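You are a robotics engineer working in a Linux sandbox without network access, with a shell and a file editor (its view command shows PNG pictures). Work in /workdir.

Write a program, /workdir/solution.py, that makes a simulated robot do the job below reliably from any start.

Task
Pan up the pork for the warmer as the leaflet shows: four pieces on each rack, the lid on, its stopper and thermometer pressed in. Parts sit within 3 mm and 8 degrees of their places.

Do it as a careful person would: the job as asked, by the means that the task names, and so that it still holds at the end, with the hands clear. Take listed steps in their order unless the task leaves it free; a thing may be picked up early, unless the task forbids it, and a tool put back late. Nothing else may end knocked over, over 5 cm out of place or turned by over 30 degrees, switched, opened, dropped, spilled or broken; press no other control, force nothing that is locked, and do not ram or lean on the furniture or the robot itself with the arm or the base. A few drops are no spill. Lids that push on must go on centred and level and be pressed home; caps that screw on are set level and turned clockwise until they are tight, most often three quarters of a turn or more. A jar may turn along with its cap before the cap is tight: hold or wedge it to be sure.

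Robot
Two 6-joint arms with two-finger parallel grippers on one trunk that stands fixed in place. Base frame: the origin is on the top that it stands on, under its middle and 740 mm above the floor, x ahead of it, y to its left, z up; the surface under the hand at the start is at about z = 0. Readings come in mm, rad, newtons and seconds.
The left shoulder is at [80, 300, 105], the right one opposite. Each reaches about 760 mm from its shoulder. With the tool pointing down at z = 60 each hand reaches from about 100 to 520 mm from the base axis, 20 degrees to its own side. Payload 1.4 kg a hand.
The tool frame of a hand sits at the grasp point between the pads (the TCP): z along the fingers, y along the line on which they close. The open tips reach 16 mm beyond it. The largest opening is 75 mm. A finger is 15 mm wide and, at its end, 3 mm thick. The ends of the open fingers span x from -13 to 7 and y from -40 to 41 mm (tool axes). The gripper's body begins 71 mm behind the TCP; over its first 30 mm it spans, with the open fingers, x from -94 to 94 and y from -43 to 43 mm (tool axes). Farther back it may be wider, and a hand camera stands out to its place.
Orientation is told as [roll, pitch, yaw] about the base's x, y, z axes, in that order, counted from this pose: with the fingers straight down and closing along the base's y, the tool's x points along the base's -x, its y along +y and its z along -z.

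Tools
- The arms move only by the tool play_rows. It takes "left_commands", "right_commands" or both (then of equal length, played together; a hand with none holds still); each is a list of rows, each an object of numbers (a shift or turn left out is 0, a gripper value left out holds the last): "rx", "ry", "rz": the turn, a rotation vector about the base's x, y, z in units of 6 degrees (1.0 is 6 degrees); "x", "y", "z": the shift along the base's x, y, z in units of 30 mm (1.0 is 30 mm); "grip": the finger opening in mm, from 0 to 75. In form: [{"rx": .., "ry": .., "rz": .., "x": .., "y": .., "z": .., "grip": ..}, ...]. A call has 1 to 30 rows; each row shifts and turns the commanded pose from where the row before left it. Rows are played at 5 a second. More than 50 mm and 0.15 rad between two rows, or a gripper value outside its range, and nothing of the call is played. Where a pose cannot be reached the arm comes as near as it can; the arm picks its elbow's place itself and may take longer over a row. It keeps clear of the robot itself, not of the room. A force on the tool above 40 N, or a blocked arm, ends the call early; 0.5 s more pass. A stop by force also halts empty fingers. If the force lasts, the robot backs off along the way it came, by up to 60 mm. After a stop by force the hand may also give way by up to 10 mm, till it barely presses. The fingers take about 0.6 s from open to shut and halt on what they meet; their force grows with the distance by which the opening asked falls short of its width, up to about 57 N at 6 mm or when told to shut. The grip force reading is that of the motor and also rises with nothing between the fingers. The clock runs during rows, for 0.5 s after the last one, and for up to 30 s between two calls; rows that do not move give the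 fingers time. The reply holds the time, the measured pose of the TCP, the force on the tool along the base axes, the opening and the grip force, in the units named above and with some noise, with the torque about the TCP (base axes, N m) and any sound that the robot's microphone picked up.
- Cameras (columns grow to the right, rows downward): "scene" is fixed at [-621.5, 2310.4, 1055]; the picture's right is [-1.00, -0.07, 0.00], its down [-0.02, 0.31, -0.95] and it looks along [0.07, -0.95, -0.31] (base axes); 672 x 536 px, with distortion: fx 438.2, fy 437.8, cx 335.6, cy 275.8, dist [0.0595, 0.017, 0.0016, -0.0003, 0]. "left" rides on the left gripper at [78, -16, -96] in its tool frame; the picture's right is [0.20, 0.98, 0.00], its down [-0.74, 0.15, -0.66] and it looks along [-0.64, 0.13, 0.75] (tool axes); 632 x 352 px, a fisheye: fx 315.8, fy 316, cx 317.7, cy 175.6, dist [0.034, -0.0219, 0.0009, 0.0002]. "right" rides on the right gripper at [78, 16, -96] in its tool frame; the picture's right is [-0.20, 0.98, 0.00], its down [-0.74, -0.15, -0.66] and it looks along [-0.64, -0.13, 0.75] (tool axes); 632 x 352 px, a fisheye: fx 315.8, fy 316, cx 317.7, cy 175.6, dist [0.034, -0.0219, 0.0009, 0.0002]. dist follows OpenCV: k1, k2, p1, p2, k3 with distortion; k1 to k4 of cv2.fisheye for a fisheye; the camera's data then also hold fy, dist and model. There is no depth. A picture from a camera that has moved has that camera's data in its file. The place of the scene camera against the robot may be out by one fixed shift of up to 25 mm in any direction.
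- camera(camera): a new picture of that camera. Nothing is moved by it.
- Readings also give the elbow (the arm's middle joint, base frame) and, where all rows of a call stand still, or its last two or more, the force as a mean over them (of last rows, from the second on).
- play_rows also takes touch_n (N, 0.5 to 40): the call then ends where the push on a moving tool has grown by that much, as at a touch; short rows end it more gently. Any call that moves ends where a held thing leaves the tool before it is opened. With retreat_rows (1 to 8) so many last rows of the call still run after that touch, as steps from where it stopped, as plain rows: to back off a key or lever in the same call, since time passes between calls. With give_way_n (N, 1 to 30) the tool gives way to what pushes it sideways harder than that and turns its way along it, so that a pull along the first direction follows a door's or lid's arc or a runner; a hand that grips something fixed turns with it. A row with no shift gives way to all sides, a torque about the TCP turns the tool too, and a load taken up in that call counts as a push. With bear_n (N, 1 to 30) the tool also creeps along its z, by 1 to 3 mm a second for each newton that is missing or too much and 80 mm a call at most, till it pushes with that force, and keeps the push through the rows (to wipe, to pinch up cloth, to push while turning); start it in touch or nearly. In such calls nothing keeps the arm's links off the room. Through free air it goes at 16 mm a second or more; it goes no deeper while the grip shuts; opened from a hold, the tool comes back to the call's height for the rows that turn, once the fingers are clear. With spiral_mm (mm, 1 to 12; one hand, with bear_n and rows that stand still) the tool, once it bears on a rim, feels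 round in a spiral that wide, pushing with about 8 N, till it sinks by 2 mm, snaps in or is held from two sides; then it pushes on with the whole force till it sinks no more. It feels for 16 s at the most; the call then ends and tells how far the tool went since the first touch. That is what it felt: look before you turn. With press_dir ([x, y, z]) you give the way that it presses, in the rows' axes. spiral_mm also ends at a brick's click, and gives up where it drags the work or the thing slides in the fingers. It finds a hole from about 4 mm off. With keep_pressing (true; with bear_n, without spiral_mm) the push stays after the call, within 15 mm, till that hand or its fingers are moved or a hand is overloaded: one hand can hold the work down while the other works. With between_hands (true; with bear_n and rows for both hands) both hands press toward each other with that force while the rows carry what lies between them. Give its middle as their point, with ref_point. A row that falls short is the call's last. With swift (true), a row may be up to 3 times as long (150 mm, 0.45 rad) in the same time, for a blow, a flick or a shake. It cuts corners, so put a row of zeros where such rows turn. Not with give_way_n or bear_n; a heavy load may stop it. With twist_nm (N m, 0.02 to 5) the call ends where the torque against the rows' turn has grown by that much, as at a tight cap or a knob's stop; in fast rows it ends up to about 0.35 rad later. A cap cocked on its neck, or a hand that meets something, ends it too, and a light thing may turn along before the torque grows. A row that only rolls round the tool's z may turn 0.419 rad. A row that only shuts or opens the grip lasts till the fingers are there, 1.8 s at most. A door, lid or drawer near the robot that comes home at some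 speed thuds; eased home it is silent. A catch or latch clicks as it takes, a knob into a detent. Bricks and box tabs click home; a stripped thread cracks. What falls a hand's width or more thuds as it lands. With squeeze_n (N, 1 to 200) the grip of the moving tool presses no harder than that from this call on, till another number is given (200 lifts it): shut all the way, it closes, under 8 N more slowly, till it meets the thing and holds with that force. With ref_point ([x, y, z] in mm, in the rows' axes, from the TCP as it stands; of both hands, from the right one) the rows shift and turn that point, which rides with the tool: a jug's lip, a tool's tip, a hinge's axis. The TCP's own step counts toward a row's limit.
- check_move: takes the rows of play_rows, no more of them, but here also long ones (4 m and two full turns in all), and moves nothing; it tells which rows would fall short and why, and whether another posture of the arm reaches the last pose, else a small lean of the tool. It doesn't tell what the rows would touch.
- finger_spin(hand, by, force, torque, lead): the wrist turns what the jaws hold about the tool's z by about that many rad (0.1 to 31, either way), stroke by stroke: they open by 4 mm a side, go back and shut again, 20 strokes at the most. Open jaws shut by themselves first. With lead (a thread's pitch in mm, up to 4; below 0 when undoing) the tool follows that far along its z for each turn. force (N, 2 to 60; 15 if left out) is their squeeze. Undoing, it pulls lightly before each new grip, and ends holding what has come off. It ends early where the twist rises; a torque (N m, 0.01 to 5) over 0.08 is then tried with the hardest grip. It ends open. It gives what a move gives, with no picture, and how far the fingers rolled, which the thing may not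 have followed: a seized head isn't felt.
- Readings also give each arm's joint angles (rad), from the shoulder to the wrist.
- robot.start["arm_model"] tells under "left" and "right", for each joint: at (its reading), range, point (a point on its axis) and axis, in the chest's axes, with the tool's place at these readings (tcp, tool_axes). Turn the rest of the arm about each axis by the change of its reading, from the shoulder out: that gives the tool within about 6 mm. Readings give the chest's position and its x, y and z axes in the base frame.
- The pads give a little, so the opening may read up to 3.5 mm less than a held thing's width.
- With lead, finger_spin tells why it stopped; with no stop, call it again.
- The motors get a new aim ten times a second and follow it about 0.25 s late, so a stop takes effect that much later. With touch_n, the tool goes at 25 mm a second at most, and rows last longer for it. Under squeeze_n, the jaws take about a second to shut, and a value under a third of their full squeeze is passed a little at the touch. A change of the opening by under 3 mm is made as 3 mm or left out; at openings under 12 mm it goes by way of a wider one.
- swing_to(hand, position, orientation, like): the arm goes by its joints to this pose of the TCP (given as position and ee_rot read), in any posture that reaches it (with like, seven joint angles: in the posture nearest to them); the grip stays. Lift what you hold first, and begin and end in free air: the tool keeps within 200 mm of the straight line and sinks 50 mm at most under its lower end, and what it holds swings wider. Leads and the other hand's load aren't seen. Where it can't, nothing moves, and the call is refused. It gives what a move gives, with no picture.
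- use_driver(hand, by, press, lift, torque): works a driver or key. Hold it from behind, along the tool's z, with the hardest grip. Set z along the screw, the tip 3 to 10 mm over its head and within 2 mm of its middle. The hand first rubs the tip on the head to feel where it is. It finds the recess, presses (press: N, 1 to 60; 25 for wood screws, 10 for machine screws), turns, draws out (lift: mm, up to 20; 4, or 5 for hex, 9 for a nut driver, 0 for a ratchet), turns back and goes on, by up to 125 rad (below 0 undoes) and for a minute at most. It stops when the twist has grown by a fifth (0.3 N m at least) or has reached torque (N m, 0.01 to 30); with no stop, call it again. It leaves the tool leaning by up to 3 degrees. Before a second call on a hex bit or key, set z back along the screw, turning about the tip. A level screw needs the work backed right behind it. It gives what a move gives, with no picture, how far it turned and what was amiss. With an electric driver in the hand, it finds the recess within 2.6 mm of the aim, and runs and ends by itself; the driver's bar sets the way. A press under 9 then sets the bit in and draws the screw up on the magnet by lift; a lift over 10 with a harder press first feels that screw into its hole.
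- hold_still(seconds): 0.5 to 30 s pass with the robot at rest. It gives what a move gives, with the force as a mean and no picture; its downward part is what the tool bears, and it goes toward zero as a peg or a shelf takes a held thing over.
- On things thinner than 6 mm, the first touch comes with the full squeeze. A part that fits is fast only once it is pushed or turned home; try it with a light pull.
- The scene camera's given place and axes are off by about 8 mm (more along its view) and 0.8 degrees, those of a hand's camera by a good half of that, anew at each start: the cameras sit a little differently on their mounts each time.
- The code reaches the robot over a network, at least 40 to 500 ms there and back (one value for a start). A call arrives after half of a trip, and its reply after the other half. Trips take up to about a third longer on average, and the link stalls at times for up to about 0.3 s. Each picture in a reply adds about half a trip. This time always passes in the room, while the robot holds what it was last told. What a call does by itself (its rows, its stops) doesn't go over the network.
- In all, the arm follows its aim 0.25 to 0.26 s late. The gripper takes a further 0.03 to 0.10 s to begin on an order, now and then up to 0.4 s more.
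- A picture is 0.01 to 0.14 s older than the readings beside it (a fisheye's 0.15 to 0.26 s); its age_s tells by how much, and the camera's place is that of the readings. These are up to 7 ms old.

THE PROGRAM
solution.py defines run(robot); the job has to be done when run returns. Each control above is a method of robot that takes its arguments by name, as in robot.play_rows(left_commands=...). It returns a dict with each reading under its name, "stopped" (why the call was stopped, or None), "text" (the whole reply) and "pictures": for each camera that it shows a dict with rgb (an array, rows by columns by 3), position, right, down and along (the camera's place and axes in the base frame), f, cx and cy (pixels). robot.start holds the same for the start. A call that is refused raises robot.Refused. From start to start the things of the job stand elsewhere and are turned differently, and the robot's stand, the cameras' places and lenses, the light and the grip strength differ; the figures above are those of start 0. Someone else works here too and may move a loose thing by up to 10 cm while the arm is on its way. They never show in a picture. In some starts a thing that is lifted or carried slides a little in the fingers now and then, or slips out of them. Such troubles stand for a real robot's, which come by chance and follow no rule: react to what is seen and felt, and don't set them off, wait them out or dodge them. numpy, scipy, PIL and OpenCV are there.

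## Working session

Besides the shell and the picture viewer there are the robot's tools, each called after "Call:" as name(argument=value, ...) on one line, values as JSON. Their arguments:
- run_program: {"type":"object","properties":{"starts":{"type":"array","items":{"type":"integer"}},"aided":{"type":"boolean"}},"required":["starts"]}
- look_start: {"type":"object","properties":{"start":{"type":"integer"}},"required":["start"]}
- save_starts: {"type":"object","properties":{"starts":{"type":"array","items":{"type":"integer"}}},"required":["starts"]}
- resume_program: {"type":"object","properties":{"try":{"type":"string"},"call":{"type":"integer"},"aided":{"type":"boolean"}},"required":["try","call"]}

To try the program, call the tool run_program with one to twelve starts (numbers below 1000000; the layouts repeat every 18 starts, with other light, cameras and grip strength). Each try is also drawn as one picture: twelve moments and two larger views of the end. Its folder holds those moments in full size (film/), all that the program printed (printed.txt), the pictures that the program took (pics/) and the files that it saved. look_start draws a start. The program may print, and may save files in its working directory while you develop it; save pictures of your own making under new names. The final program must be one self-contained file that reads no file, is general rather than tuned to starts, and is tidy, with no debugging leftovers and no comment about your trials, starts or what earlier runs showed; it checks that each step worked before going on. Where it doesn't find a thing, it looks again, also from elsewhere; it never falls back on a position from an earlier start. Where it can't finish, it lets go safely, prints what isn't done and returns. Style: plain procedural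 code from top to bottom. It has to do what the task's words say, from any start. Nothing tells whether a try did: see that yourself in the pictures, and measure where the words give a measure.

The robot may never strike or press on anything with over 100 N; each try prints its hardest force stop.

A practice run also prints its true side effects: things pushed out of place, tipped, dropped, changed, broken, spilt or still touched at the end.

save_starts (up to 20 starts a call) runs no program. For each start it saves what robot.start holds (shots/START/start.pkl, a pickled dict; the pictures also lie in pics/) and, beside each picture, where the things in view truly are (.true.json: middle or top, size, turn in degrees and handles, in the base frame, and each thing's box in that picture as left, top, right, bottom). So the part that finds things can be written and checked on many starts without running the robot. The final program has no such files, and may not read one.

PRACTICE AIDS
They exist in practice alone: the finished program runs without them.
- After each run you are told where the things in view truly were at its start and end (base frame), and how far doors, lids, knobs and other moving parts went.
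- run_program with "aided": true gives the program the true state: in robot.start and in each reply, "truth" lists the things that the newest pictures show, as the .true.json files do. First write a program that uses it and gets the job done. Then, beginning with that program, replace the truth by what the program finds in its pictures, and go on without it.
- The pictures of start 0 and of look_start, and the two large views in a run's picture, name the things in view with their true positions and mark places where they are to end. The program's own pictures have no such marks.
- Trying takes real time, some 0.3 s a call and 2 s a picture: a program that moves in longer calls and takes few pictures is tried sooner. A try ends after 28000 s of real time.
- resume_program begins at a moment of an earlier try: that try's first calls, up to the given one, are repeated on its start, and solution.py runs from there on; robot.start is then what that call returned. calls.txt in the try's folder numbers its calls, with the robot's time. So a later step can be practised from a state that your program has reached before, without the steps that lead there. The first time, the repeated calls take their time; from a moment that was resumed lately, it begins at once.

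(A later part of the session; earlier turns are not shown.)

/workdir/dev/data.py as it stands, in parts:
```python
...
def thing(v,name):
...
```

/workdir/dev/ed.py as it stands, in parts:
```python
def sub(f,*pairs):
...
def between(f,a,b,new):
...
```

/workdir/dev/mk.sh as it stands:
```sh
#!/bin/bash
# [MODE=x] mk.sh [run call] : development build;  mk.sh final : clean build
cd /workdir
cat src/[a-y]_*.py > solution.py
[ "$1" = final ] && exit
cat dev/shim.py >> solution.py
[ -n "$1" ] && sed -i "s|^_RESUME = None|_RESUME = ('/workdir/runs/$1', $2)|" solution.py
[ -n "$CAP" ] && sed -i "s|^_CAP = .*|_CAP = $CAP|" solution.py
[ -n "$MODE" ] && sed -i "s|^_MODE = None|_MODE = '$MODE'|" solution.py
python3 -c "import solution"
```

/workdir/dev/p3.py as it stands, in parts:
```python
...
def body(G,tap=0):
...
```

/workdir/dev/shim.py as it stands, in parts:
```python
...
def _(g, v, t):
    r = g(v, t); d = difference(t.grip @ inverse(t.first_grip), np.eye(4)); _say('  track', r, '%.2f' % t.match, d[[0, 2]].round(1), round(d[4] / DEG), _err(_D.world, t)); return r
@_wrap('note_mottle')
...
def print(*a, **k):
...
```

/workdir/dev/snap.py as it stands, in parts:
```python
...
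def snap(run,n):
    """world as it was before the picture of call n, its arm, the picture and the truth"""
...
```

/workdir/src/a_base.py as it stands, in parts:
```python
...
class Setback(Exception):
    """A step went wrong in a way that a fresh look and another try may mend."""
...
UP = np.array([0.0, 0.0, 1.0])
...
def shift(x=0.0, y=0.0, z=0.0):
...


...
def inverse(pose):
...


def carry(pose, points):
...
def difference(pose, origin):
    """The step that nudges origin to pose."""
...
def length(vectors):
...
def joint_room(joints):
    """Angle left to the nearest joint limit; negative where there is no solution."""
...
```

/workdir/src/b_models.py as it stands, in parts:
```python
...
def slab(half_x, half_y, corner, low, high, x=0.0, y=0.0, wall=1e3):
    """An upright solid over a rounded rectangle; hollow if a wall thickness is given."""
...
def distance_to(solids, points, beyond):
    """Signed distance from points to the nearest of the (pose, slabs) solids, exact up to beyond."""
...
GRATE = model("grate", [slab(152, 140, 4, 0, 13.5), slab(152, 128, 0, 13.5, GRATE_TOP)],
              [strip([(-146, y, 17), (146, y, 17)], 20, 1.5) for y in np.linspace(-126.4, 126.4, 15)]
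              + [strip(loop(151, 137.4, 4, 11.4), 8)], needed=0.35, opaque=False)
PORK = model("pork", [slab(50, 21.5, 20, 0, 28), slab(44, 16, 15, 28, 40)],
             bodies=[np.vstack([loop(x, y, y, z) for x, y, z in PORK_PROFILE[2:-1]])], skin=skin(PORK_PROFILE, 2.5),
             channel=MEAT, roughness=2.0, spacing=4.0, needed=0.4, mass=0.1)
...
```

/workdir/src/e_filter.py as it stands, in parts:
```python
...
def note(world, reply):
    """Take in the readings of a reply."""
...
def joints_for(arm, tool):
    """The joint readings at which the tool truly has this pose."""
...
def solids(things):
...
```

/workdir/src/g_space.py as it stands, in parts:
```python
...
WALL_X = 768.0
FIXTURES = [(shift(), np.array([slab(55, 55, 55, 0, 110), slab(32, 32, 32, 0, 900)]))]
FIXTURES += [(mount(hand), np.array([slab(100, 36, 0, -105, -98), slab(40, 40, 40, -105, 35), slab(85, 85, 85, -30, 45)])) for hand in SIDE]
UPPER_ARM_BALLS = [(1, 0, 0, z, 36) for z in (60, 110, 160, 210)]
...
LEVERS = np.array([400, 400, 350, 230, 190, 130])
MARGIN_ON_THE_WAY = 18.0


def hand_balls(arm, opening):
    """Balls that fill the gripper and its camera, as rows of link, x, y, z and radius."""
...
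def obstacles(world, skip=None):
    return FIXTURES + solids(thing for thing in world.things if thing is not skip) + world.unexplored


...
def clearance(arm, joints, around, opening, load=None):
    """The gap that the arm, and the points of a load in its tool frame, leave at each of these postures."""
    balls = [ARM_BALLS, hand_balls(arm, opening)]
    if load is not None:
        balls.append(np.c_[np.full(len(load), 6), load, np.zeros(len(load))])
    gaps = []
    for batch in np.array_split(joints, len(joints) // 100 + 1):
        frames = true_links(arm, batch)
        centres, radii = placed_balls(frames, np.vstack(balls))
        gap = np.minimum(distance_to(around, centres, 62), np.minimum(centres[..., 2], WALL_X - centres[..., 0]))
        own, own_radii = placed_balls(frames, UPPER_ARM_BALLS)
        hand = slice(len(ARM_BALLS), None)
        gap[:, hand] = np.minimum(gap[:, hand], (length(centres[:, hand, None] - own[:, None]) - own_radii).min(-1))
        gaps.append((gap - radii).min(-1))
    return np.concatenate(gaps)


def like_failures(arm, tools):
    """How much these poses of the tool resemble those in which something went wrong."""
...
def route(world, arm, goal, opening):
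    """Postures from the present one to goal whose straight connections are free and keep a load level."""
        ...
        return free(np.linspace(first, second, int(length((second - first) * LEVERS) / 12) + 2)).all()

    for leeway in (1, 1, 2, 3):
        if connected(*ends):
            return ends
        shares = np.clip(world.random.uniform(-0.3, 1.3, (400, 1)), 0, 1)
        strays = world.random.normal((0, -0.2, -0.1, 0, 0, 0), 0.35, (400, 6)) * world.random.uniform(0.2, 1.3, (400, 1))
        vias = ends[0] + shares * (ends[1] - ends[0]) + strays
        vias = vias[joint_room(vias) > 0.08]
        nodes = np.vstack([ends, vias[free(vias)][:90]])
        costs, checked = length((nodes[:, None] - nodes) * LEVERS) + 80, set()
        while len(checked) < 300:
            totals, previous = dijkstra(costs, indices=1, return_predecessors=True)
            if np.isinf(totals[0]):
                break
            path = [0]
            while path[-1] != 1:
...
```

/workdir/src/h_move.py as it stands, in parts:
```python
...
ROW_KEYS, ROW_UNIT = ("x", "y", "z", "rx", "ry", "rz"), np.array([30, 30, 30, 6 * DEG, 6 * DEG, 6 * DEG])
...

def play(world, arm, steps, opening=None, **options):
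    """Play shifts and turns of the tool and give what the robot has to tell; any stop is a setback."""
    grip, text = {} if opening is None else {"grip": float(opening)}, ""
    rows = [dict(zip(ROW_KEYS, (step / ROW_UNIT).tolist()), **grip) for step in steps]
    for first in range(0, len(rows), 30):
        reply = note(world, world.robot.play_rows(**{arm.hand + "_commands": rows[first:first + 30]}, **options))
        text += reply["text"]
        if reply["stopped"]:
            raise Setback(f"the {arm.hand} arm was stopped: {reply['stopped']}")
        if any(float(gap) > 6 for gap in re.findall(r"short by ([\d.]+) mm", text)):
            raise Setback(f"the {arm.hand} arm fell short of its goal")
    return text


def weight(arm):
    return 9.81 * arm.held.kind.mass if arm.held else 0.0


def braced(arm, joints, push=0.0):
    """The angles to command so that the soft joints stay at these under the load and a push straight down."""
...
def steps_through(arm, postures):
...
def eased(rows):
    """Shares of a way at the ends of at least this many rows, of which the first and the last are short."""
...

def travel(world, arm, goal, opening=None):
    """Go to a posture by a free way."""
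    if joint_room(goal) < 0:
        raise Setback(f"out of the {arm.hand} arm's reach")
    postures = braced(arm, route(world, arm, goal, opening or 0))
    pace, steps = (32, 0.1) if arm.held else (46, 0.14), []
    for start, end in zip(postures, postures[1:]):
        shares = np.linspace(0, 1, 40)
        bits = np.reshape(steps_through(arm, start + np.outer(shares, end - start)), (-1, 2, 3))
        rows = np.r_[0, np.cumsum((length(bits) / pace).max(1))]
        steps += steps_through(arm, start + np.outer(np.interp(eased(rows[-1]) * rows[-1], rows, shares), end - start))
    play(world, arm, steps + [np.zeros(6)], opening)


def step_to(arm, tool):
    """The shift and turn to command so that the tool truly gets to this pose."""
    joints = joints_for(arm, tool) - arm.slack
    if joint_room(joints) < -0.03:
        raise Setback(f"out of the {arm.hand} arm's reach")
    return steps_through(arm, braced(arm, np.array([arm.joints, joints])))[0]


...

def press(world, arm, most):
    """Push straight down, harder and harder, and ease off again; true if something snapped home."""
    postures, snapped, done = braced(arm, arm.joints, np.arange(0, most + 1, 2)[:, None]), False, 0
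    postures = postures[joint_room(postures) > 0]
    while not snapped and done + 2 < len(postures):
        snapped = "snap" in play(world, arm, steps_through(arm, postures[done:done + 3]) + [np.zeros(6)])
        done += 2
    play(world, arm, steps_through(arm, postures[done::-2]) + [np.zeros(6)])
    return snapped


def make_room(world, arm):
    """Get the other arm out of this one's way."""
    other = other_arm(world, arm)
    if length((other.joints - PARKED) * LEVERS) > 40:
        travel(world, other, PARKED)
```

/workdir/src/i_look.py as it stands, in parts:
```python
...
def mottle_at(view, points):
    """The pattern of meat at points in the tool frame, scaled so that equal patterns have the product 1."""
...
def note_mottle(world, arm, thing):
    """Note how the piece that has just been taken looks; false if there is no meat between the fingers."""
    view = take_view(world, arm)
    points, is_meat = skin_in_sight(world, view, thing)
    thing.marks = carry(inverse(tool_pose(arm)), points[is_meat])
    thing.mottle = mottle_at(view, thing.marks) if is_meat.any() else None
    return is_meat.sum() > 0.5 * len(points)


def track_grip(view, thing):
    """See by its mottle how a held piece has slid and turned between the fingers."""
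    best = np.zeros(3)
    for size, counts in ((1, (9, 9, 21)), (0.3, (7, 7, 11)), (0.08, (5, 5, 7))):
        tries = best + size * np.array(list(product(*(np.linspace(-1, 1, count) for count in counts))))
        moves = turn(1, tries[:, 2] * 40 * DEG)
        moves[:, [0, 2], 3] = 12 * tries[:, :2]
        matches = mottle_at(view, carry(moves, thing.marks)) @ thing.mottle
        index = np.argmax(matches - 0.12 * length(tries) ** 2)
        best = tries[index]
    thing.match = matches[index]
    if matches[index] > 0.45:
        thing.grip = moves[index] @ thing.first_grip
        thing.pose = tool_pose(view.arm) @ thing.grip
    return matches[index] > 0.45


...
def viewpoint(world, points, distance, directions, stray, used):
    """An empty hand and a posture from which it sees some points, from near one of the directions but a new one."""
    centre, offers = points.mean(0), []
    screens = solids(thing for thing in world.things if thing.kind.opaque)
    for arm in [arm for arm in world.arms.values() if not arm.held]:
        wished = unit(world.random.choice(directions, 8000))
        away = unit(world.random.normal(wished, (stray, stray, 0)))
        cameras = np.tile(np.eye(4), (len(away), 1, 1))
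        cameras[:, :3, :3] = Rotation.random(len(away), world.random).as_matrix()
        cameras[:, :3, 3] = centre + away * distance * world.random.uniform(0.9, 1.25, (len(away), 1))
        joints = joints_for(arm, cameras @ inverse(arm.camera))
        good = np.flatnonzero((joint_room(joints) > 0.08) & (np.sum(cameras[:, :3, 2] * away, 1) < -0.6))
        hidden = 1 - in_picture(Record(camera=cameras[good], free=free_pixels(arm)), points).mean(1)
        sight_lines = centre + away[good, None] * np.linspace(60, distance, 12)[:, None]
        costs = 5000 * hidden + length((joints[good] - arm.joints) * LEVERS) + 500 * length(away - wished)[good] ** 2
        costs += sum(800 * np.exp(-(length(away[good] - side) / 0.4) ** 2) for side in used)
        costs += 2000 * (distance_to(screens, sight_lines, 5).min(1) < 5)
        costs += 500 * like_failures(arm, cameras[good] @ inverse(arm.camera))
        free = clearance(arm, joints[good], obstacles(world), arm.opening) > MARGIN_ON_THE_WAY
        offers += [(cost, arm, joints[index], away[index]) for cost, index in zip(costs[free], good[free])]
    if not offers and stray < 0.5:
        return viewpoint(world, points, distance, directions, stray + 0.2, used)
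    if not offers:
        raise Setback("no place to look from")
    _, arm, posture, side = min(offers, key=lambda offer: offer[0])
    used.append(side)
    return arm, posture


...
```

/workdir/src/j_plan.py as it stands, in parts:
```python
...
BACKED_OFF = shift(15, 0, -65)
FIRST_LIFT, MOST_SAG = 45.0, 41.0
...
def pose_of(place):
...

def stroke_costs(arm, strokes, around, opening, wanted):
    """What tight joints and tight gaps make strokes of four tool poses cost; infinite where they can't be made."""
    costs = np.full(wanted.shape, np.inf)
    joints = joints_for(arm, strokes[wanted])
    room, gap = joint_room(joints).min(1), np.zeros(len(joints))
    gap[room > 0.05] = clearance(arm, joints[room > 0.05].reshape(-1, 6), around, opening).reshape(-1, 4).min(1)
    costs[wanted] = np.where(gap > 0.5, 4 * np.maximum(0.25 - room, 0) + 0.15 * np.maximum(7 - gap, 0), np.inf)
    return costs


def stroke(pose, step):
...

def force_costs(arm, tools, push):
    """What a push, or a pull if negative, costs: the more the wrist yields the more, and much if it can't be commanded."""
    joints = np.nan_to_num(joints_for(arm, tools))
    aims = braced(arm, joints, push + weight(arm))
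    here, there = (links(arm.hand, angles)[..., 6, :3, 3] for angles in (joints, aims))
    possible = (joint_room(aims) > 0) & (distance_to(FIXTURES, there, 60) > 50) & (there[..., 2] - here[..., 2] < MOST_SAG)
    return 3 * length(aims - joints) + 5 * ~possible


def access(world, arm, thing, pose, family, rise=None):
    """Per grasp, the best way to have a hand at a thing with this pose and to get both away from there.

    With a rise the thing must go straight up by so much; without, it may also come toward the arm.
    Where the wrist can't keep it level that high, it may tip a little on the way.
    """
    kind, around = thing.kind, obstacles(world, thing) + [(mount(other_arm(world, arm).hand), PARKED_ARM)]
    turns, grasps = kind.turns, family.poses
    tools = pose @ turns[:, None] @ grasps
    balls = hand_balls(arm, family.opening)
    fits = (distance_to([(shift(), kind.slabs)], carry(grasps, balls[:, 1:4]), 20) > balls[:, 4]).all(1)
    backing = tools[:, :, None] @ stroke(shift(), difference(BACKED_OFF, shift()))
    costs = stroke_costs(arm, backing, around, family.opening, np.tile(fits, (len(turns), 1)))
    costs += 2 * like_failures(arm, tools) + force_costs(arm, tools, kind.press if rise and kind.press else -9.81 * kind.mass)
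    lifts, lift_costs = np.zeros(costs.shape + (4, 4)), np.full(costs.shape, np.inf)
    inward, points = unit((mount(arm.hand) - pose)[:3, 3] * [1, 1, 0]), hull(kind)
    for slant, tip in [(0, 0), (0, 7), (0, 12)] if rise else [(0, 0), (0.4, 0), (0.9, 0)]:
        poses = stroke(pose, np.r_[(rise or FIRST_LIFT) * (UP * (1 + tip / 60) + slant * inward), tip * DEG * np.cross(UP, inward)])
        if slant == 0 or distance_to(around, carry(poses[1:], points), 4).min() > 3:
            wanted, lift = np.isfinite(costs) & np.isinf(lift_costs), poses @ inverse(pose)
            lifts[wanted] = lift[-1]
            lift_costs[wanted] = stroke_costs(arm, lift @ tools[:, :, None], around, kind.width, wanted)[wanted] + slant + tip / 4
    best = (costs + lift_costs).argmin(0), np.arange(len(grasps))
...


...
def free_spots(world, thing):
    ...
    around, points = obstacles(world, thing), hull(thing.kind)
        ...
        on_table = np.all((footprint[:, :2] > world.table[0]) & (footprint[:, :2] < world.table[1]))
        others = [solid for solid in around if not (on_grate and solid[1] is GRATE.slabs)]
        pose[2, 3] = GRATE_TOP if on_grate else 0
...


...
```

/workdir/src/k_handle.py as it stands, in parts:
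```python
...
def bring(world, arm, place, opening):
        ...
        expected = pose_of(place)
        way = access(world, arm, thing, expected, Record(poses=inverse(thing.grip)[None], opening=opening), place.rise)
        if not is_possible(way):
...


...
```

```bash
cd /workdir; cat dev/snap.py dev/r.py dev/v.py dev/sc1.py; grep -n "can't be set down" -B8 runs/014_start22/dev.txt | cut -c1-200 | head -70
```

```text
from lib import *
import io
_KINDS={k.name:k for k in WANTED}
NAME={'pan':'small roaster pan','low rack':'low pan rack','tall rack':'tall pan rack','lid':'domed pan lid','grate':'cooling grate','pork':'pork piece','stopper':'vent stopper','thermometer':'pan thermometer','leaflet':'leaflet'}
def loads(b,robot=None):
    u=pickle.Unpickler(io.BytesIO(b));u.persistent_load=lambda k:Record if k=='Record' else robot if k=='robot' else _KINDS[k];return u.load()
_R={}
def snaps(run):
    if run not in _R:
        L=[e for e in entries('/workdir/runs/'+run) if e[1]=='camera' and e[2]['camera']!='scene'];files=pics('/workdir/runs/'+run)
        files=files[len(files)-len(L):]
        _R[run]={n:(a['camera'],d,f) for (n,_,a,d),f in zip(L,files) if 'world' in d}
    return _R[run]
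def snap(run,n):
    """world as it was before the picture of call n, its arm, the picture and the truth"""
    h,d,f=snaps(run)[n];rgb=cv2.imread(f)[...,::-1].copy()
    w=loads(d['world'],Record(camera=lambda camera:{'pictures':{camera:{'rgb':rgb}}}));return w,w.arms[h],rgb,d.get('truth',[])
def one(w,kind): return [t for t in w.things if t.kind is kind][0]
def true_of(w,t,T):
    us=[u for u in T if u['name']==NAME.get(t.kind.name)];c=middle(t.kind,w.gauge@t.pose)
    return min(us,key=lambda u:length(c-u['centre'])) if us else None
def label(im,s): cv2.putText(im,str(s),(5,im.shape[0]-8),0,.7,(0,255,255),2);return im
if __name__=='__main__':
    import sys
    kinds=[_KINDS[k.replace('_',' ')] for k in sys.argv[1].split(',')];ims=[]
    for a in sys.argv[2:]:
        if 'start' in a: run=a;continue
        w,arm,rgb,T=snap(run,int(a));v=look(w,arm);aim(w,v);sets=[]
        for t in w.things:
            if t.kind in kinds and t.pose is not None:
                f=fit(v,t.kind,t.pose,np.diag([.3,.3,.3,.002,.002,.002])**2,blinds(w,t))
                if hasattr(f,'edges'): sets.append((f.edges,f.found))
        ims.append(label(show(rgb,sets,v.camera,1.5),a))
    grid(ims,2)
import sys; sys.path.insert(0,'dev')
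from logs import *
L=entries('runs/'+sys.argv[1]); a,b=int(sys.argv[2]),int(sys.argv[3])
for n,name,args,d in L:
    if a<=n<=b:
        h='left' if 'left_commands' in args or args.get('camera')=='left' else 'right'
        rows=args.get(h+'_commands',[])
        tot=np.sum([[r.get(k,0) for k in 'xyz'] for r in rows],0)*30 if rows else ''
        print(n,name,h,len(rows),tot,{k:v for k,v in args.items() if 'commands' not in k},d.get(h+'_position',''),d.get(h+'_wrist_force',''),d.get(h+'_grip_width',''),d.get(h+'_grip_force',''), d.get(h+'_joint angles','') if len(sys.argv)>4 else '')
        t=[l for l in d.get('text','').split('\n') if not l.startswith(('left_','right_','chest','clock','left joints','right joints')) and l.strip()]
        if t and name!='camera': print('    ',t)
import sys; sys.path.insert(0,'dev')
from snap import *
ims=[];sc=1
for a in sys.argv[1:]:
    if 'start' in a: run=a;continue
    if a[0]=='x': sc=float(a[1:]);continue
    im=cv2.imread(snaps(run)[int(a)][2]);im=cv2.resize((255*(im/255)**.65).astype(np.uint8),None,fx=sc,fy=sc,interpolation=cv2.INTER_CUBIC);ims.append(label(im,run[-2:]+':'+a))
grid(ims,int(1900//ims[0].shape[1]))
from snap import *
np.set_printoptions(legacy='1.25',precision=2,suppress=True,linewidth=200)
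import glob
def gaps(arm,q,op):
    fr=links(arm.hand,q[None]);c,r=placed_balls(fr,hand_balls(arm,op));own,orr=placed_balls(fr,UPPER_ARM_BALLS)
    g1=(length(c[0][:,None]-own[0])-orr-r[:,None]);g2=distance_to(FIXTURES,c[0],200)-r
    return round(g1.min()),carry(inverse(fr[0,6]),c[0])[g1.min(1).argmin()].round(),round(g2.min()),carry(inverse(fr[0,6]),c[0])[g2.argmin()].round()
for run in sorted(os.path.basename(p) for p in glob.glob('/workdir/runs/01[04]_*')):
    L=entries('/workdir/runs/'+run);w=new_world(Record(start=L[0][3]))
    cmd={h:links(h,w.arms[h].joints)[6] for h in SIDE};prev=0
    for n,name,a,d in L[1:]:
        if name!='play_rows': continue
        h='left' if 'left_commands' in a else 'right';arm=w.arms[h];note(w,d)
        for r in a[h+'_commands']: cmd[h]=nudge(cmd[h],np.array([r[k] for k in ROW_KEYS])*ROW_UNIT)
        t=d['text']
        if 'snap' in t or "meet the robot" in t:
            q=solve_joints(h,cmd[h]);print(run,n,h[0],'BODY' if 'meet the robot' in t else 'snap',q,gaps(arm,q,arm.opening),'sag',(links(h,arm.joints)[6]-cmd[h])[:3,3].round(),d[h+'_wrist_force'][2])
        if d['stopped'] or 'short by' in t: cmd[h]=links(h,arm.joints)[6]
        if 'meet the robot' in t: break
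80-[119 271s]   look gra:0.4/0.80/1 hol:0.6/0.64/16 | pork True err [-2.4  0.5  0.9] yaw 0.1 tilt 1/0
81-[119 271s]   MEASURE True [ -7.   2. 247.]
82-[119 271s] INSPECT pork 12 err [-2.4  0.5  0.9] yaw 0.1 tilt 1/0 => err [-1.  -0.2  1. ] yaw 0.1 tilt 0/0
83-[119 271s] PLAN left pork 12 [254. -67.  19.] -> [307. 159.  13.]  cost 1.3 lean 20 tilt 0 cpu 55
84-[121 275s]   look gra:0.5/0.75/2 pan:0.7/0.67/4 hol:0.8/0.53/20 | pork True err [-1.  -0.2  1. ] yaw 0.1 tilt 0/0
85-[124 282s]   settle 1  [-1.2 -0.3  0.4] [-0.1 -0.6 -0.3] 0.2 deg [-0.9, -0.2, 0.4]
86-[125 284s]   grip (0, 25) 40.8 24.8
87-[126 284s]   mottle True 245 err [-1.   0.4  1. ] yaw 0.1 tilt 1/0
88:[128 289s] PRINT setback: the pork can't be set down as it is held
89:[129 290s] PRINT setback: the pork can't be set down as it is held
90:[130 292s] PRINT setback: the pork can't be set down as it is held
--
120-[174 368s]   look gra:0.4/0.78/5 the:0.5/0.58/0 hol:0.2/0.86/0 | pork True err [-2.3  1.4  0.7] yaw 1.9 tilt 1/0
121-[174 368s]   MEASURE True [ -9.  -4. 258.]
122-[174 368s] INSPECT pork 14 err [-2.2  1.4  0.7] yaw 1.9 tilt 1/0 => err [-0.2  1.5  0.5] yaw 1.9 tilt 1/0
123-[174 368s] PLAN left pork 14 [389. -53.  19.] -> [316. 369.  13.]  cost 2.9 lean 19 tilt -0 cpu 59
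124-[176 372s]   look gra:0.3/0.72/1 lid:0.5/0.53/3 sto:0.8/0.84/4 pan:0.5/0.73/1 hol:0.6/0.60/19 | pork True err [-0.2  1.6  0.5] yaw 1.9 tilt 1/0
125-[178 377s]   settle 0  [ 0.6 -0.7 -0.1] [ 0.6 -0.7 -0.1] 0.2 deg [-0.2, -0.5, 0.1]
126-[179 379s]   grip (0, 25) 41.1 26.0
127-[180 379s]   mottle True 238 err [-0.4  0.3  0.5] yaw 1.0 tilt 1/0
128:[182 383s] PRINT setback: the pork can't be set down as it is held
129:[183 385s] PRINT setback: the pork can't be set down as it is held
130:[184 386s] PRINT setback: the pork can't be set down as it is held
--
194-[266 536s]   look gra:0.4/0.78/11 the:0.5/0.80/1 hol:0.2/0.71/1 | pork True err [2.6 0.1 0.2] yaw 0.8 tilt 0/0
195-[266 536s]   MEASURE True [  4.  -2. 236.]
196-[266 536s] INSPECT pork 7 err [ 2.6 -0.   0.2] yaw 0.8 tilt 0/0 => err [-0.2  0.2 -0.2] yaw 0.8 tilt 0/0
197-[266 536s] PLAN left pork 7 [ 409. -160.   18.] -> [307. 159.  65.]  cost 2.1 lean 40 tilt -0 cpu 64
198-[268 541s]   look gra:0.3/0.76/4 lid:0.2/0.61/1 sto:0.5/0.81/1 hol!:1.0/0.65/28 | pork True err [-0.3  0.1 -0.2] yaw 0.8 tilt 0/0
199-[272 550s]   settle 2  [-0.5  1.3  0.3] [ 0.6 -0.2 -0. ] 0.2 deg [0.9, 0.1, 0.3]
200-[273 551s]   grip (0, 25) 41.1 20.4
201-[274 551s]   mottle True 169 err [-0.3 -0.9 -0.2] yaw 0.6 tilt 0/0
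202:[276 556s] PRINT setback: the pork can't be set down as it is held
203:[277 557s] PRINT setback: the pork can't be set down as it is held
204:[278 559s] PRINT setback: the pork can't be set down as it is held
--
329-[462 919s]   look gra:0.4/0.75/2 tal:0.2/0.85/1 lid:0.7/0.57/4 pan:0.5/0.78/1 | pork True err [ 2.  -0.7  0. ] yaw 0.0 tilt 0/0
330-[462 919s]   MEASURE True [ -1.   1. 211.]
331-[462 919s] INSPECT pork 13 err [ 2.  -0.7  0. ] yaw 0.0 tilt 0/0 => err [ 3.2 -0.7  0. ] yaw 0.0 tilt 0/0
332-[462 919s] PLAN left pork 13 [247. -52.  18.] -> [308. 159.  65.]  cost 1.2 lean 10 tilt 0 cpu 82
333-[465 929s]   look gra:0.6/0.81/5 sto:1.0/0.86/7 hol:0.8/0.79/24 | pork True err [ 3.1 -0.7  0. ] yaw 0.0 tilt 0/0
334-[468 936s]   settle 1  [ 1.1 -0.5  1.3] [-0.7  0.1 -1.5] 0.2 deg [-0.7, 2.3, -0.5]
335-[469 938s]   grip (0, 25) 41.1 20.5
336-[470 938s]   mottle True 310 err [ 3.1 -0.3 -0. ] yaw -0.1 tilt 0/0
337:[472 942s] PRINT setback: the pork can't be set down as it is held
338:[473 944s] PRINT setback: the pork can't be set down as it is held
339:[474 945s] PRINT setback: the pork can't be set down as it is held
```

```bash
cd /workdir; cat > dev/d1.py <<'E'
from snap import *
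np.set_printoptions(legacy='1.25',precision=2,suppress=True,linewidth=200)
for n,idx,pl in ((126,12,(307,159)),(180,14,(316,369)),(274,7,(307,159)),(470,13,(308,159))):
    w,arm,rgb,T=snap('014_start22',n);t=w.things[idx];arm.held=t
    places=[p for s in w.steps for p in s if p.kind is PORK and length(pose_of(p)[:2,3]-pl)<6]
    place=places[0 if n<200 else 1]
    pose=pose_of(place);around=obstacles(w,t)
    for g in pose@PORK.turns@inverse(t.grip):
        for name,st in (('back',g@stroke(shift(),difference(BACKED_OFF,shift()))),('lift',stroke(pose,np.r_[place.rise*UP,0,0,0])@inverse(pose)@g)):
            q=joints_for(arm,st);room=joint_room(q)
            print(n,name,'room',room,'gap',clearance(arm,np.nan_to_num(q),around,56 if name=='back' else 42) if room.min()>-.5 else '')
    balls=hand_balls(arm,56);print('fits',(distance_to([(shift(),PORK.slabs)],carry(inverse(t.grip),balls[:,1:4]),20)-balls[:,4]).min(), inverse(t.grip)[:3,3])
E
OMP_NUM_THREADS=1 python3 dev/d1.py
```

```text
126 back room [-0.71 -0.72 -0.74 -0.75] gap 
126 lift room [-0.71 -0.71 -0.71 -0.71] gap 
126 back room [0.85 0.77 0.68 0.6 ] gap [-0.16  8.67 12.   21.  ]
126 lift room [0.85 0.76 0.67 0.59] gap [ 3.7  15.81 20.65 21.  ]
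fits 3.0 [-2.18  0.   24.  ]
180 back room [-0.8  -0.81 -0.82 -0.83] gap 
180 lift room [-0.8 -0.8 -0.8 -0.8] gap 
180 back room [0.8  0.79 0.7  0.61] gap [-1.88  6.64 10.08 15.84]
180 lift room [0.8  0.79 0.7  0.61] gap [ 3.48 14.17 18.76 21.  ]
fits 3.0 [-0.94  0.   22.27]
274 back room [0.74 0.76 0.78 0.68] gap [-1.18 12.39 21.   21.  ]
274 lift room [0.74 0.8  0.83 0.77] gap [ 3.54 16.84 21.   21.  ]
274 back room [-0.83 -0.84 -0.86 -0.87] gap 
274 lift room [-0.83 -0.83 -0.83 -0.83] gap 
fits 3.0 [ 5.82 -0.   22.08]
470 back room [0.47 0.39 0.31 0.23] gap [ 0.32 12.32 20.15 21.  ]
470 lift room [0.47 0.4  0.33 0.26] gap [ 3.84 18.3  21.   21.  ]
470 back room [-0.64 -0.65 -0.67 -0.68] gap 
470 lift room [-0.64 -0.64 -0.64 -0.64] gap 
fits 3.0 [ 1.61 -0.   24.23]
```

```bash
cd /workdir; cat dev/sc2.py; grep -n "blocked" runs/01[04]*/dev.txt | grep TEXT | cut -c1-330
```

```text
from snap import *
np.set_printoptions(legacy='1.25',precision=2,suppress=True,linewidth=200)
import glob
R=[]
for run in sorted(os.path.basename(p) for p in glob.glob('/workdir/runs/01[04]_*')+glob.glob('/workdir/runs/009_*')):
    L=entries('/workdir/runs/'+run);w=new_world(Record(start=L[0][3]))
    for n,name,a,d in L[1:]:
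        if name=='play_rows':
            h='left' if 'left_commands' in a else 'right';arm=w.arms[h];T=[links(h,arm.joints)[6]]
            for r in a[h+'_commands']: T.append(nudge(T[-1],np.array([r.get(k,0) for k in ROW_KEYS])*ROW_UNIT))
            q=solve_joints(h,np.array(T));s=np.nan_to_num(np.abs(np.diff(q,axis=0)),nan=9)
            if len(s)>3: R.append((s[:,:3].max(),s[:,3:].max(),np.nanmin(q[:,2]),run,n,d['stopped'],q[-6:,2]))
        if 'left_position' in d: note(w,d)
for r in R:
    if r[5] and 'blocked' in r[5]: print('%.2f %.2f %.2f'%r[:3],r[3],r[4],r[5][:20],r[6])
print()
for r in sorted(R,key=lambda r:-r[0])[:12]: print('%.2f %.2f %.2f'%r[:3],r[3],r[4],r[5] and r[5][:20])
print(np.percentile([r[0] for r in R],[50,90,99]),np.percentile([r[2] for r in R],[.2,1,5]))
runs/010_start10/dev.txt:36:[63 151s]   TEXT stopped in row 6 (right hand): the arm was blocked; the commanded pose is now the measured one | ['stops so far: 1'] [[0.2, 0.4, -4.2]]
runs/014_start18/dev.txt:302:[440 750s]   TEXT stopped in row 22 (right hand): the arm was blocked; the commanded pose is now the measured one | ['stops so far: 1'] [[0.0, 0.3, -1.6]]
```

```bash
cd /workdir; python3 dev/r.py 010_start10 62 66 j | cut -c1-260; python3 dev/r.py 014_start18 439 444 j| cut -c1-260; sed -n 300,308p runs/014_start18/dev.txt | cut -c1-200
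```

```text
62 play_rows right 3 [ 8.05  8.56 49.67] {} [554.0, 115.0, 121.4] [-0.9, -1.4, -4.1] 11.8 60.0 [0.614, 0.738, 0.0, 1.269, 0.007, 1.424, 0.759]
63 play_rows right 6 [-2.19 -1.53 44.92] {} [545.5, 108.0, 122.0] [0.2, 0.4, -4.2] 11.8 60.6 [0.616, 0.749, 0.0, 1.155, 0.229, 1.433, 0.749]
     ['stops so far: 1', 'stopped in row 6 (right hand): the arm was blocked; the commanded pose is now the measured one']
64 hold_still right 0  {'seconds': 0.5} [545.4, 108.1, 122.3] [-0.6, -0.2, -3.7] 11.8 59.4 [0.616, 0.749, 0.0, 1.157, 0.229, 1.433, 0.749]
     ['stops so far: 1']
65 play_rows right 3 [  0.43   0.32 -12.27] {} [547.6, 110.0, 119.9] [1.3, 0.4, -0.3] 11.8 59.8 [0.616, 0.749, 0.0, 1.185, 0.176, 1.431, 0.754]
     ['stops so far: 1']
66 play_rows right 3 [ 1.93  1.53 10.9 ] {} [546.9, 111.3, 121.2] [2.5, 1.8, -2.4] 11.8 59.9 [0.618, 0.745, 0.0, 1.187, 0.171, 1.433, 0.756]
     ['stops so far: 1']
439 play_rows left 26 [-442.92  532.62  197.75] {} [124.8, 527.1, 278.3] [1.3, 0.2, 0.8] 49.5 0.0 [-1.292, -0.302, 0.0, 1.485, 1.398, 1.571, -0.003]
440 play_rows right 22 [ 566.94  437.47 -102.39] {} [691.1, -88.7, 166.1] [0.0, 0.3, -1.6] 56.0 0.0 [0.194, 1.018, 0.0, 0.532, 0.716, 1.307, 1.587]
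     ['stops so far: 1', 'stopped in row 22 (right hand): the arm was blocked; the commanded pose is now the measured one']
441 play_rows right 22 [-568.28 -437.66  106.96] {} [122.9, -534.0, 306.9] [0.1, -0.1, 1.2] 56.0 0.0 [-1.351, -0.232, 0.0, 1.307, 1.482, 1.492, -0.061]
     ['stops so far: 1']
442 play_rows left 24 [ 442.24 -545.39 -194.12] {} [566.9, -17.8, 88.2] [0.0, 0.4, 1.3] 49.5 0.0 [0.562, 0.775, 0.0, 1.061, 0.515, 1.511, -0.258]
     ['stops so far: 1']
443 camera left 0  {'camera': 'left'}     
444 play_rows left 5 [ 25.86 -23.43 -21.08] {} [594.2, -40.4, 60.1] [-1.2, 1.5, -1.0] 49.5 0.0 [0.569, 1.004, 0.0, 0.752, 0.606, 1.51, -0.265]
     ['stops so far: 1']
[435 734s] RECOVER <run_path>.Setback: the pork is not seen between the fingers
[436 735s]   grip (50,) 49.5 0.1
[440 750s]   TEXT stopped in row 22 (right hand): the arm was blocked; the commanded pose is now the measured one | ['stops so far: 1'] [[0.0, 0.3, -1.6]]
[440 750s] PRINT setback: the right arm was stopped: stopped in row 22 (right hand): the arm was blocked; the commanded pose is now the measured one
[440 750s] PLAN left pork 7 [608. -47.  -1.] -> [303.  16.  18.] RELAY cost 14.9 lean 41 tilt 9 cpu 97
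[443 764s]   look lid!:0.3/0.30/1 the:0.9/0.89/1 hol:0.4/0.68/6 | pork True err [-2.2 -1.7 -1. ] yaw -4.8 tilt 1/0
[449 772s]   settle 4  [-1.1  0.6  2.3] [-0.7 -0.8 -2.8] 0.2 deg [1.2, -1.5, 0.2]
[450 774s]   grip (0, 25) 43.8 22.0
[451 774s]   mottle True 99 err [-3.6 -1.2 -1.3] yaw -5.7 tilt 1/0
```

```bash
cd /workdir; cat > dev/e5.py <<'E'
from ed import *
sub('g_space.py',
('''FIXTURES = [(shift(), np.array([slab(55, 55, 55, 0, 110), slab(32, 32, 32, 0, 900)]))]
''','''TABLE = (shift(), np.array([slab(1500, 1500, 0, -500, 0)]))
WALL = (shift(WALL_X), np.array([slab(500, 1500, 0, 0, 1500, 500)]))
FIXTURES = [(shift(), np.array([slab(55, 55, 55, 0, 110), slab(32, 32, 32, 0, 900)]))]
'''),
('return FIXTURES + solids(thing','return [TABLE, WALL] + FIXTURES + solids(thing'),
('gap = np.minimum(distance_to(around, centres, 62), np.minimum(centres[..., 2], WALL_X - centres[..., 0]))','gap = distance_to(around, centres, 62)'),
('vias = vias[joint_room(vias) > 0.08]','vias = vias[(joint_room(vias) > 0.08) & (vias[:, 2] > BENT_ELBOW)]'),
('MARGIN_ON_THE_WAY = 18.0\n','MARGIN_ON_THE_WAY, BENT_ELBOW = 18.0, 0.75\n'))
between('h_move.py','def play(','def weight(','''def send(world, arm, steps, opening=None, **options):
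    """Play up to 30 shifts and turns of the tool."""
    grip = {} if opening is None else {"grip": float(opening)}
    rows = [dict(zip(ROW_KEYS, (step / ROW_UNIT).tolist()), **grip) for step in steps]
    return note(world, world.robot.play_rows(**{arm.hand + "_commands": rows}, **options))


def shortfall(reply):
    return max(map(float, re.findall(r"short by ([\\d.]+) mm", reply["text"])), default=0.0)


def play(world, arm, steps, opening=None, **options):
    """Play shifts and turns of the tool; any stop is a setback."""
    for first in range(0, len(steps), 30):
        reply = send(world, arm, steps[first:first + 30], opening, **options)
        if reply["stopped"]:
            raise Setback(f"the {arm.hand} arm was stopped: {reply['stopped']}")
        if shortfall(reply) > 6:
            raise Setback(f"the {arm.hand} arm fell short of its goal")


''')
between('h_move.py','def travel(','def step_to(','''def travel(world, arm, goal, opening=None):
    """Go to a posture by a free way."""
    if joint_room(goal) < 0:
        raise Setback(f"out of the {arm.hand} arm's reach")
    for _ in range(2):
        postures = braced(arm, route(world, arm, goal, opening or 0))
        pace, steps = (32, 0.1) if arm.held else (46, 0.14), []
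        for start, end in zip(postures, postures[1:]):
            shares = np.linspace(0, 1, 40)
            bits = np.reshape(steps_through(arm, start + np.outer(shares, end - start)), (-1, 2, 3))
            rows = np.r_[0, np.cumsum((length(bits) / pace).max(1))]
            steps += steps_through(arm, start + np.outer(np.interp(eased(rows[-1]) * rows[-1], rows, shares), end - start))
        play(world, arm, steps + [np.zeros(6)], opening)
        if length(steps_through(arm, np.array([arm.joints, goal]))[0][:3]) < 20:
            break


''')
between('h_move.py','def press(','def make_room(','''def can_be_commanded(arm, postures, opening):
    """Which postures the robot accepts as an aim: those within its joints' ranges and clear of its own body."""
    return (joint_room(postures) > 0) & (clearance(arm, postures, FIXTURES, opening) > 6)


def press(world, arm, most):
    """Push straight down, harder and harder, and ease off again; true if something snapped home."""
    postures, snapped, done = braced(arm, arm.joints, np.arange(0, most + 1, 2)[:, None]), False, 0
    last = np.r_[can_be_commanded(arm, postures, arm.opening), False].argmin() - 1
    while not snapped and done < last:
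        reply = send(world, arm, steps_through(arm, postures[done:min(done + 2, last) + 1]) + [np.zeros(6)])
        snapped = "snap" in reply["text"]
        if reply["stopped"]:
            return snapped
        if shortfall(reply) > 3:
            break
        done = min(done + 2, last)
    play(world, arm, steps_through(arm, postures[np.r_[done:0:-2, 0]]) + [np.zeros(6)])
    return snapped


''')
sub('j_plan.py',
('def stroke_costs(arm, strokes, around, opening, wanted):','def stroke_costs(arm, strokes, around, opening, wanted, leeway):'),
('''    gap[room > 0.05] = clearance(arm, joints[room > 0.05].reshape(-1, 6), around, opening).reshape(-1, 4).min(1)
''','''    reached = room > 0.05 - leeway / 100
    gap[reached] = clearance(arm, joints[reached].reshape(-1, 6), around, opening).reshape(-1, 4).min(1) + leeway
'''),
('def force_costs(arm, tools, push):','def force_costs(arm, tools, push, opening):'),
('''    joints = np.nan_to_num(joints_for(arm, tools))
    aims''','''    joints = joints_for(arm, tools)
    aims'''),
('''    possible = (joint_room(aims) > 0) & (distance_to(FIXTURES, there, 60) > 50) & (there[..., 2] - here[..., 2] < MOST_SAG)
''','''    possible = can_be_commanded(arm, aims, opening) & (there[..., 2] - here[..., 2] < MOST_SAG)
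'''),
('def access(world, arm, thing, pose, family, rise=None):','def access(world, arm, thing, pose, family, rise=None, leeway=0.0):'),
('''    Where the wrist can't keep it level that high, it may tip a little on the way.
''','''    Where the wrist can't keep it level that high, it may tip a little on the way.  Gaps may be leeway mm tighter than usual.
'''),
('20) > balls[:, 4]).all(1)','20) > balls[:, 4] - 3 * leeway).all(1)'),
('''np.tile(fits, (len(turns), 1)))
    costs += 2 * like_failures(arm, tools) + force_costs(arm, tools, kind.press if rise and kind.press else -9.81 * kind.mass)
''','''np.tile(fits, (len(turns), 1)), leeway)
    reached, push = np.isfinite(costs), kind.press if rise and kind.press else -9.81 * kind.mass
    costs[reached] += 2 * like_failures(arm, tools[reached]) + force_costs(arm, tools[reached], push, kind.width)
'''),
('around, kind.width, wanted)[wanted]','around, kind.width, wanted, leeway)[wanted]'),
('if not (on_grate and solid[1] is GRATE.slabs)]','if solid is not TABLE and not (on_grate and solid[1] is GRATE.slabs)]'))
sub('k_handle.py',('opening=opening), place.rise)','opening=opening), place.rise, 4)'))
sub('i_look.py',('''costs += 500 * like_failures(arm, cameras[good] @ inverse(arm.camera))''','''costs += 500 * like_failures(arm, cameras[good] @ inverse(arm.camera)) + 600 * (joints[good, 2] < BENT_ELBOW)'''),
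('''    thing.mottle = mottle_at(view, thing.marks) if is_meat.any() else None
    return is_meat.sum() > 0.5 * len(points)''','''    thing.mottle = mottle_at(view, thing.marks) if is_meat.any() else None
    return is_meat.sum() >= 0.5 * len(points)'''),
('''    best = np.zeros(3)
    for size''','''    if thing.mottle is None:
        return False
    best = np.zeros(3)
    for size'''))
E
cd dev && python3 e5.py && cd .. && sed -i "s/'%.2f' % t.match/'%.2f' % getattr(t, 'match', 0)/" dev/shim.py && dev/mk.sh && cat dev/lib.py | head -40; OMP_NUM_THREADS=1 python3 dev/snap.py stopper 014_start22 565
```

```text
import glob as _g
for _f in sorted(_g.glob('/workdir/src/[a-y]_*.py')): exec(compile(open(_f).read(),_f,'exec'))
from logs import *
def show(rgb,sets,camera,sc=2,gamma=.6):
    im=cv2.resize((255*(rgb[...,::-1]/255)**gamma).astype(np.uint8),None,fx=sc,fy=sc,interpolation=cv2.INTER_CUBIC)
    for P,good in sets:
        for u,g in zip(project(carry(inverse(camera),P[:,:3])),np.broadcast_to(good,len(P))):
            cv2.circle(im,tuple(np.round(((u+.5)*sc-.5)*8).astype(int).tolist()),8,(0,255,0) if g>.4 else (255,0,255),-1,cv2.LINE_AA,3)
    return im
def grey(rgb): return cv2.GaussianBlur(np.log(rgb.astype(np.float32).mean(2)+12),(0,0),.7)
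def bundle(items,build,G,sig,iters=(2.,1.5,1.,.8,.7),prior=None,verbose=True):
    """items: records with view,pose,spread,key; refine shape parameters G with a free pose per item"""
    keys=[k for k in G if sig.get(k,sig.get('*'))];G=dict(G);G0=dict(G);S=np.array([sig.get(k,sig.get('*')) for k in keys])
    for it in items: it.pose0=it.pose.copy()
    for width in iters:
        H=np.diag(1/S**2.);g=-np.array([G[k]-G0[k] for k in keys])/S**2.;back=[];sc=[];cache={}
        for it in items:
            if it.key not in cache:
                E0=build(G,it.key);D=[]
                for k in keys:
                    E=build({**G,k:G[k]+1e-3},it.key);D.append((E[:,:3]-E0[:,:3])/1e-3 if len(E)==len(E0) else E0[:,:3]*0)
                cache[it.key]=E0,np.array(D)
            E0,D=cache[it.key];E=edges_of(Record(edges=E0,bodies=[]),it.pose,it.view.camera);seen=in_sight(it.view,E,getattr(it,'screens',()))
            if seen.sum()<12: continue
            st,J=profiles(it.view,E[seen],it.pose[:3,3],np.ceil(3*width));off,wt=peaks(st)
            b=wt*np.exp(-.5*(off/width)**2);tot=b.sum(1);tr=tot/(tot+.15);y=(b*off).sum(1)/(tot+1e-9);it.edges=E[seen];it.found=b.max(1);it.seen=seen;sc.append(it.found.mean())
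            K=np.einsum('kni,ni->nk',D[:,seen]@it.pose[:3,:3].T,J[:,:3]);F=np.linalg.inv(it.spread)
            A=np.linalg.inv(F+J.T@(J*tr[:,None]));B=J.T@(K*tr[:,None]);a=J.T@(tr*y)-F@difference(it.pose,it.pose0)
            H+=K.T@(K*tr[:,None])-B.T@A@B;g+=K.T@(tr*y)-B.T@A@a;back.append((it,A,B,a))
        d=np.linalg.solve(H,g)*1.3
        for k,v in zip(keys,d): G[k]+=v
        for it,A,B,a in back: it.pose=nudge(it.pose,A@(a*1.3-B@d))
        if verbose: print(width,np.mean(sc).round(3),end='; ')
    print({k:round(float(G[k]),2) for k in G});return G
```

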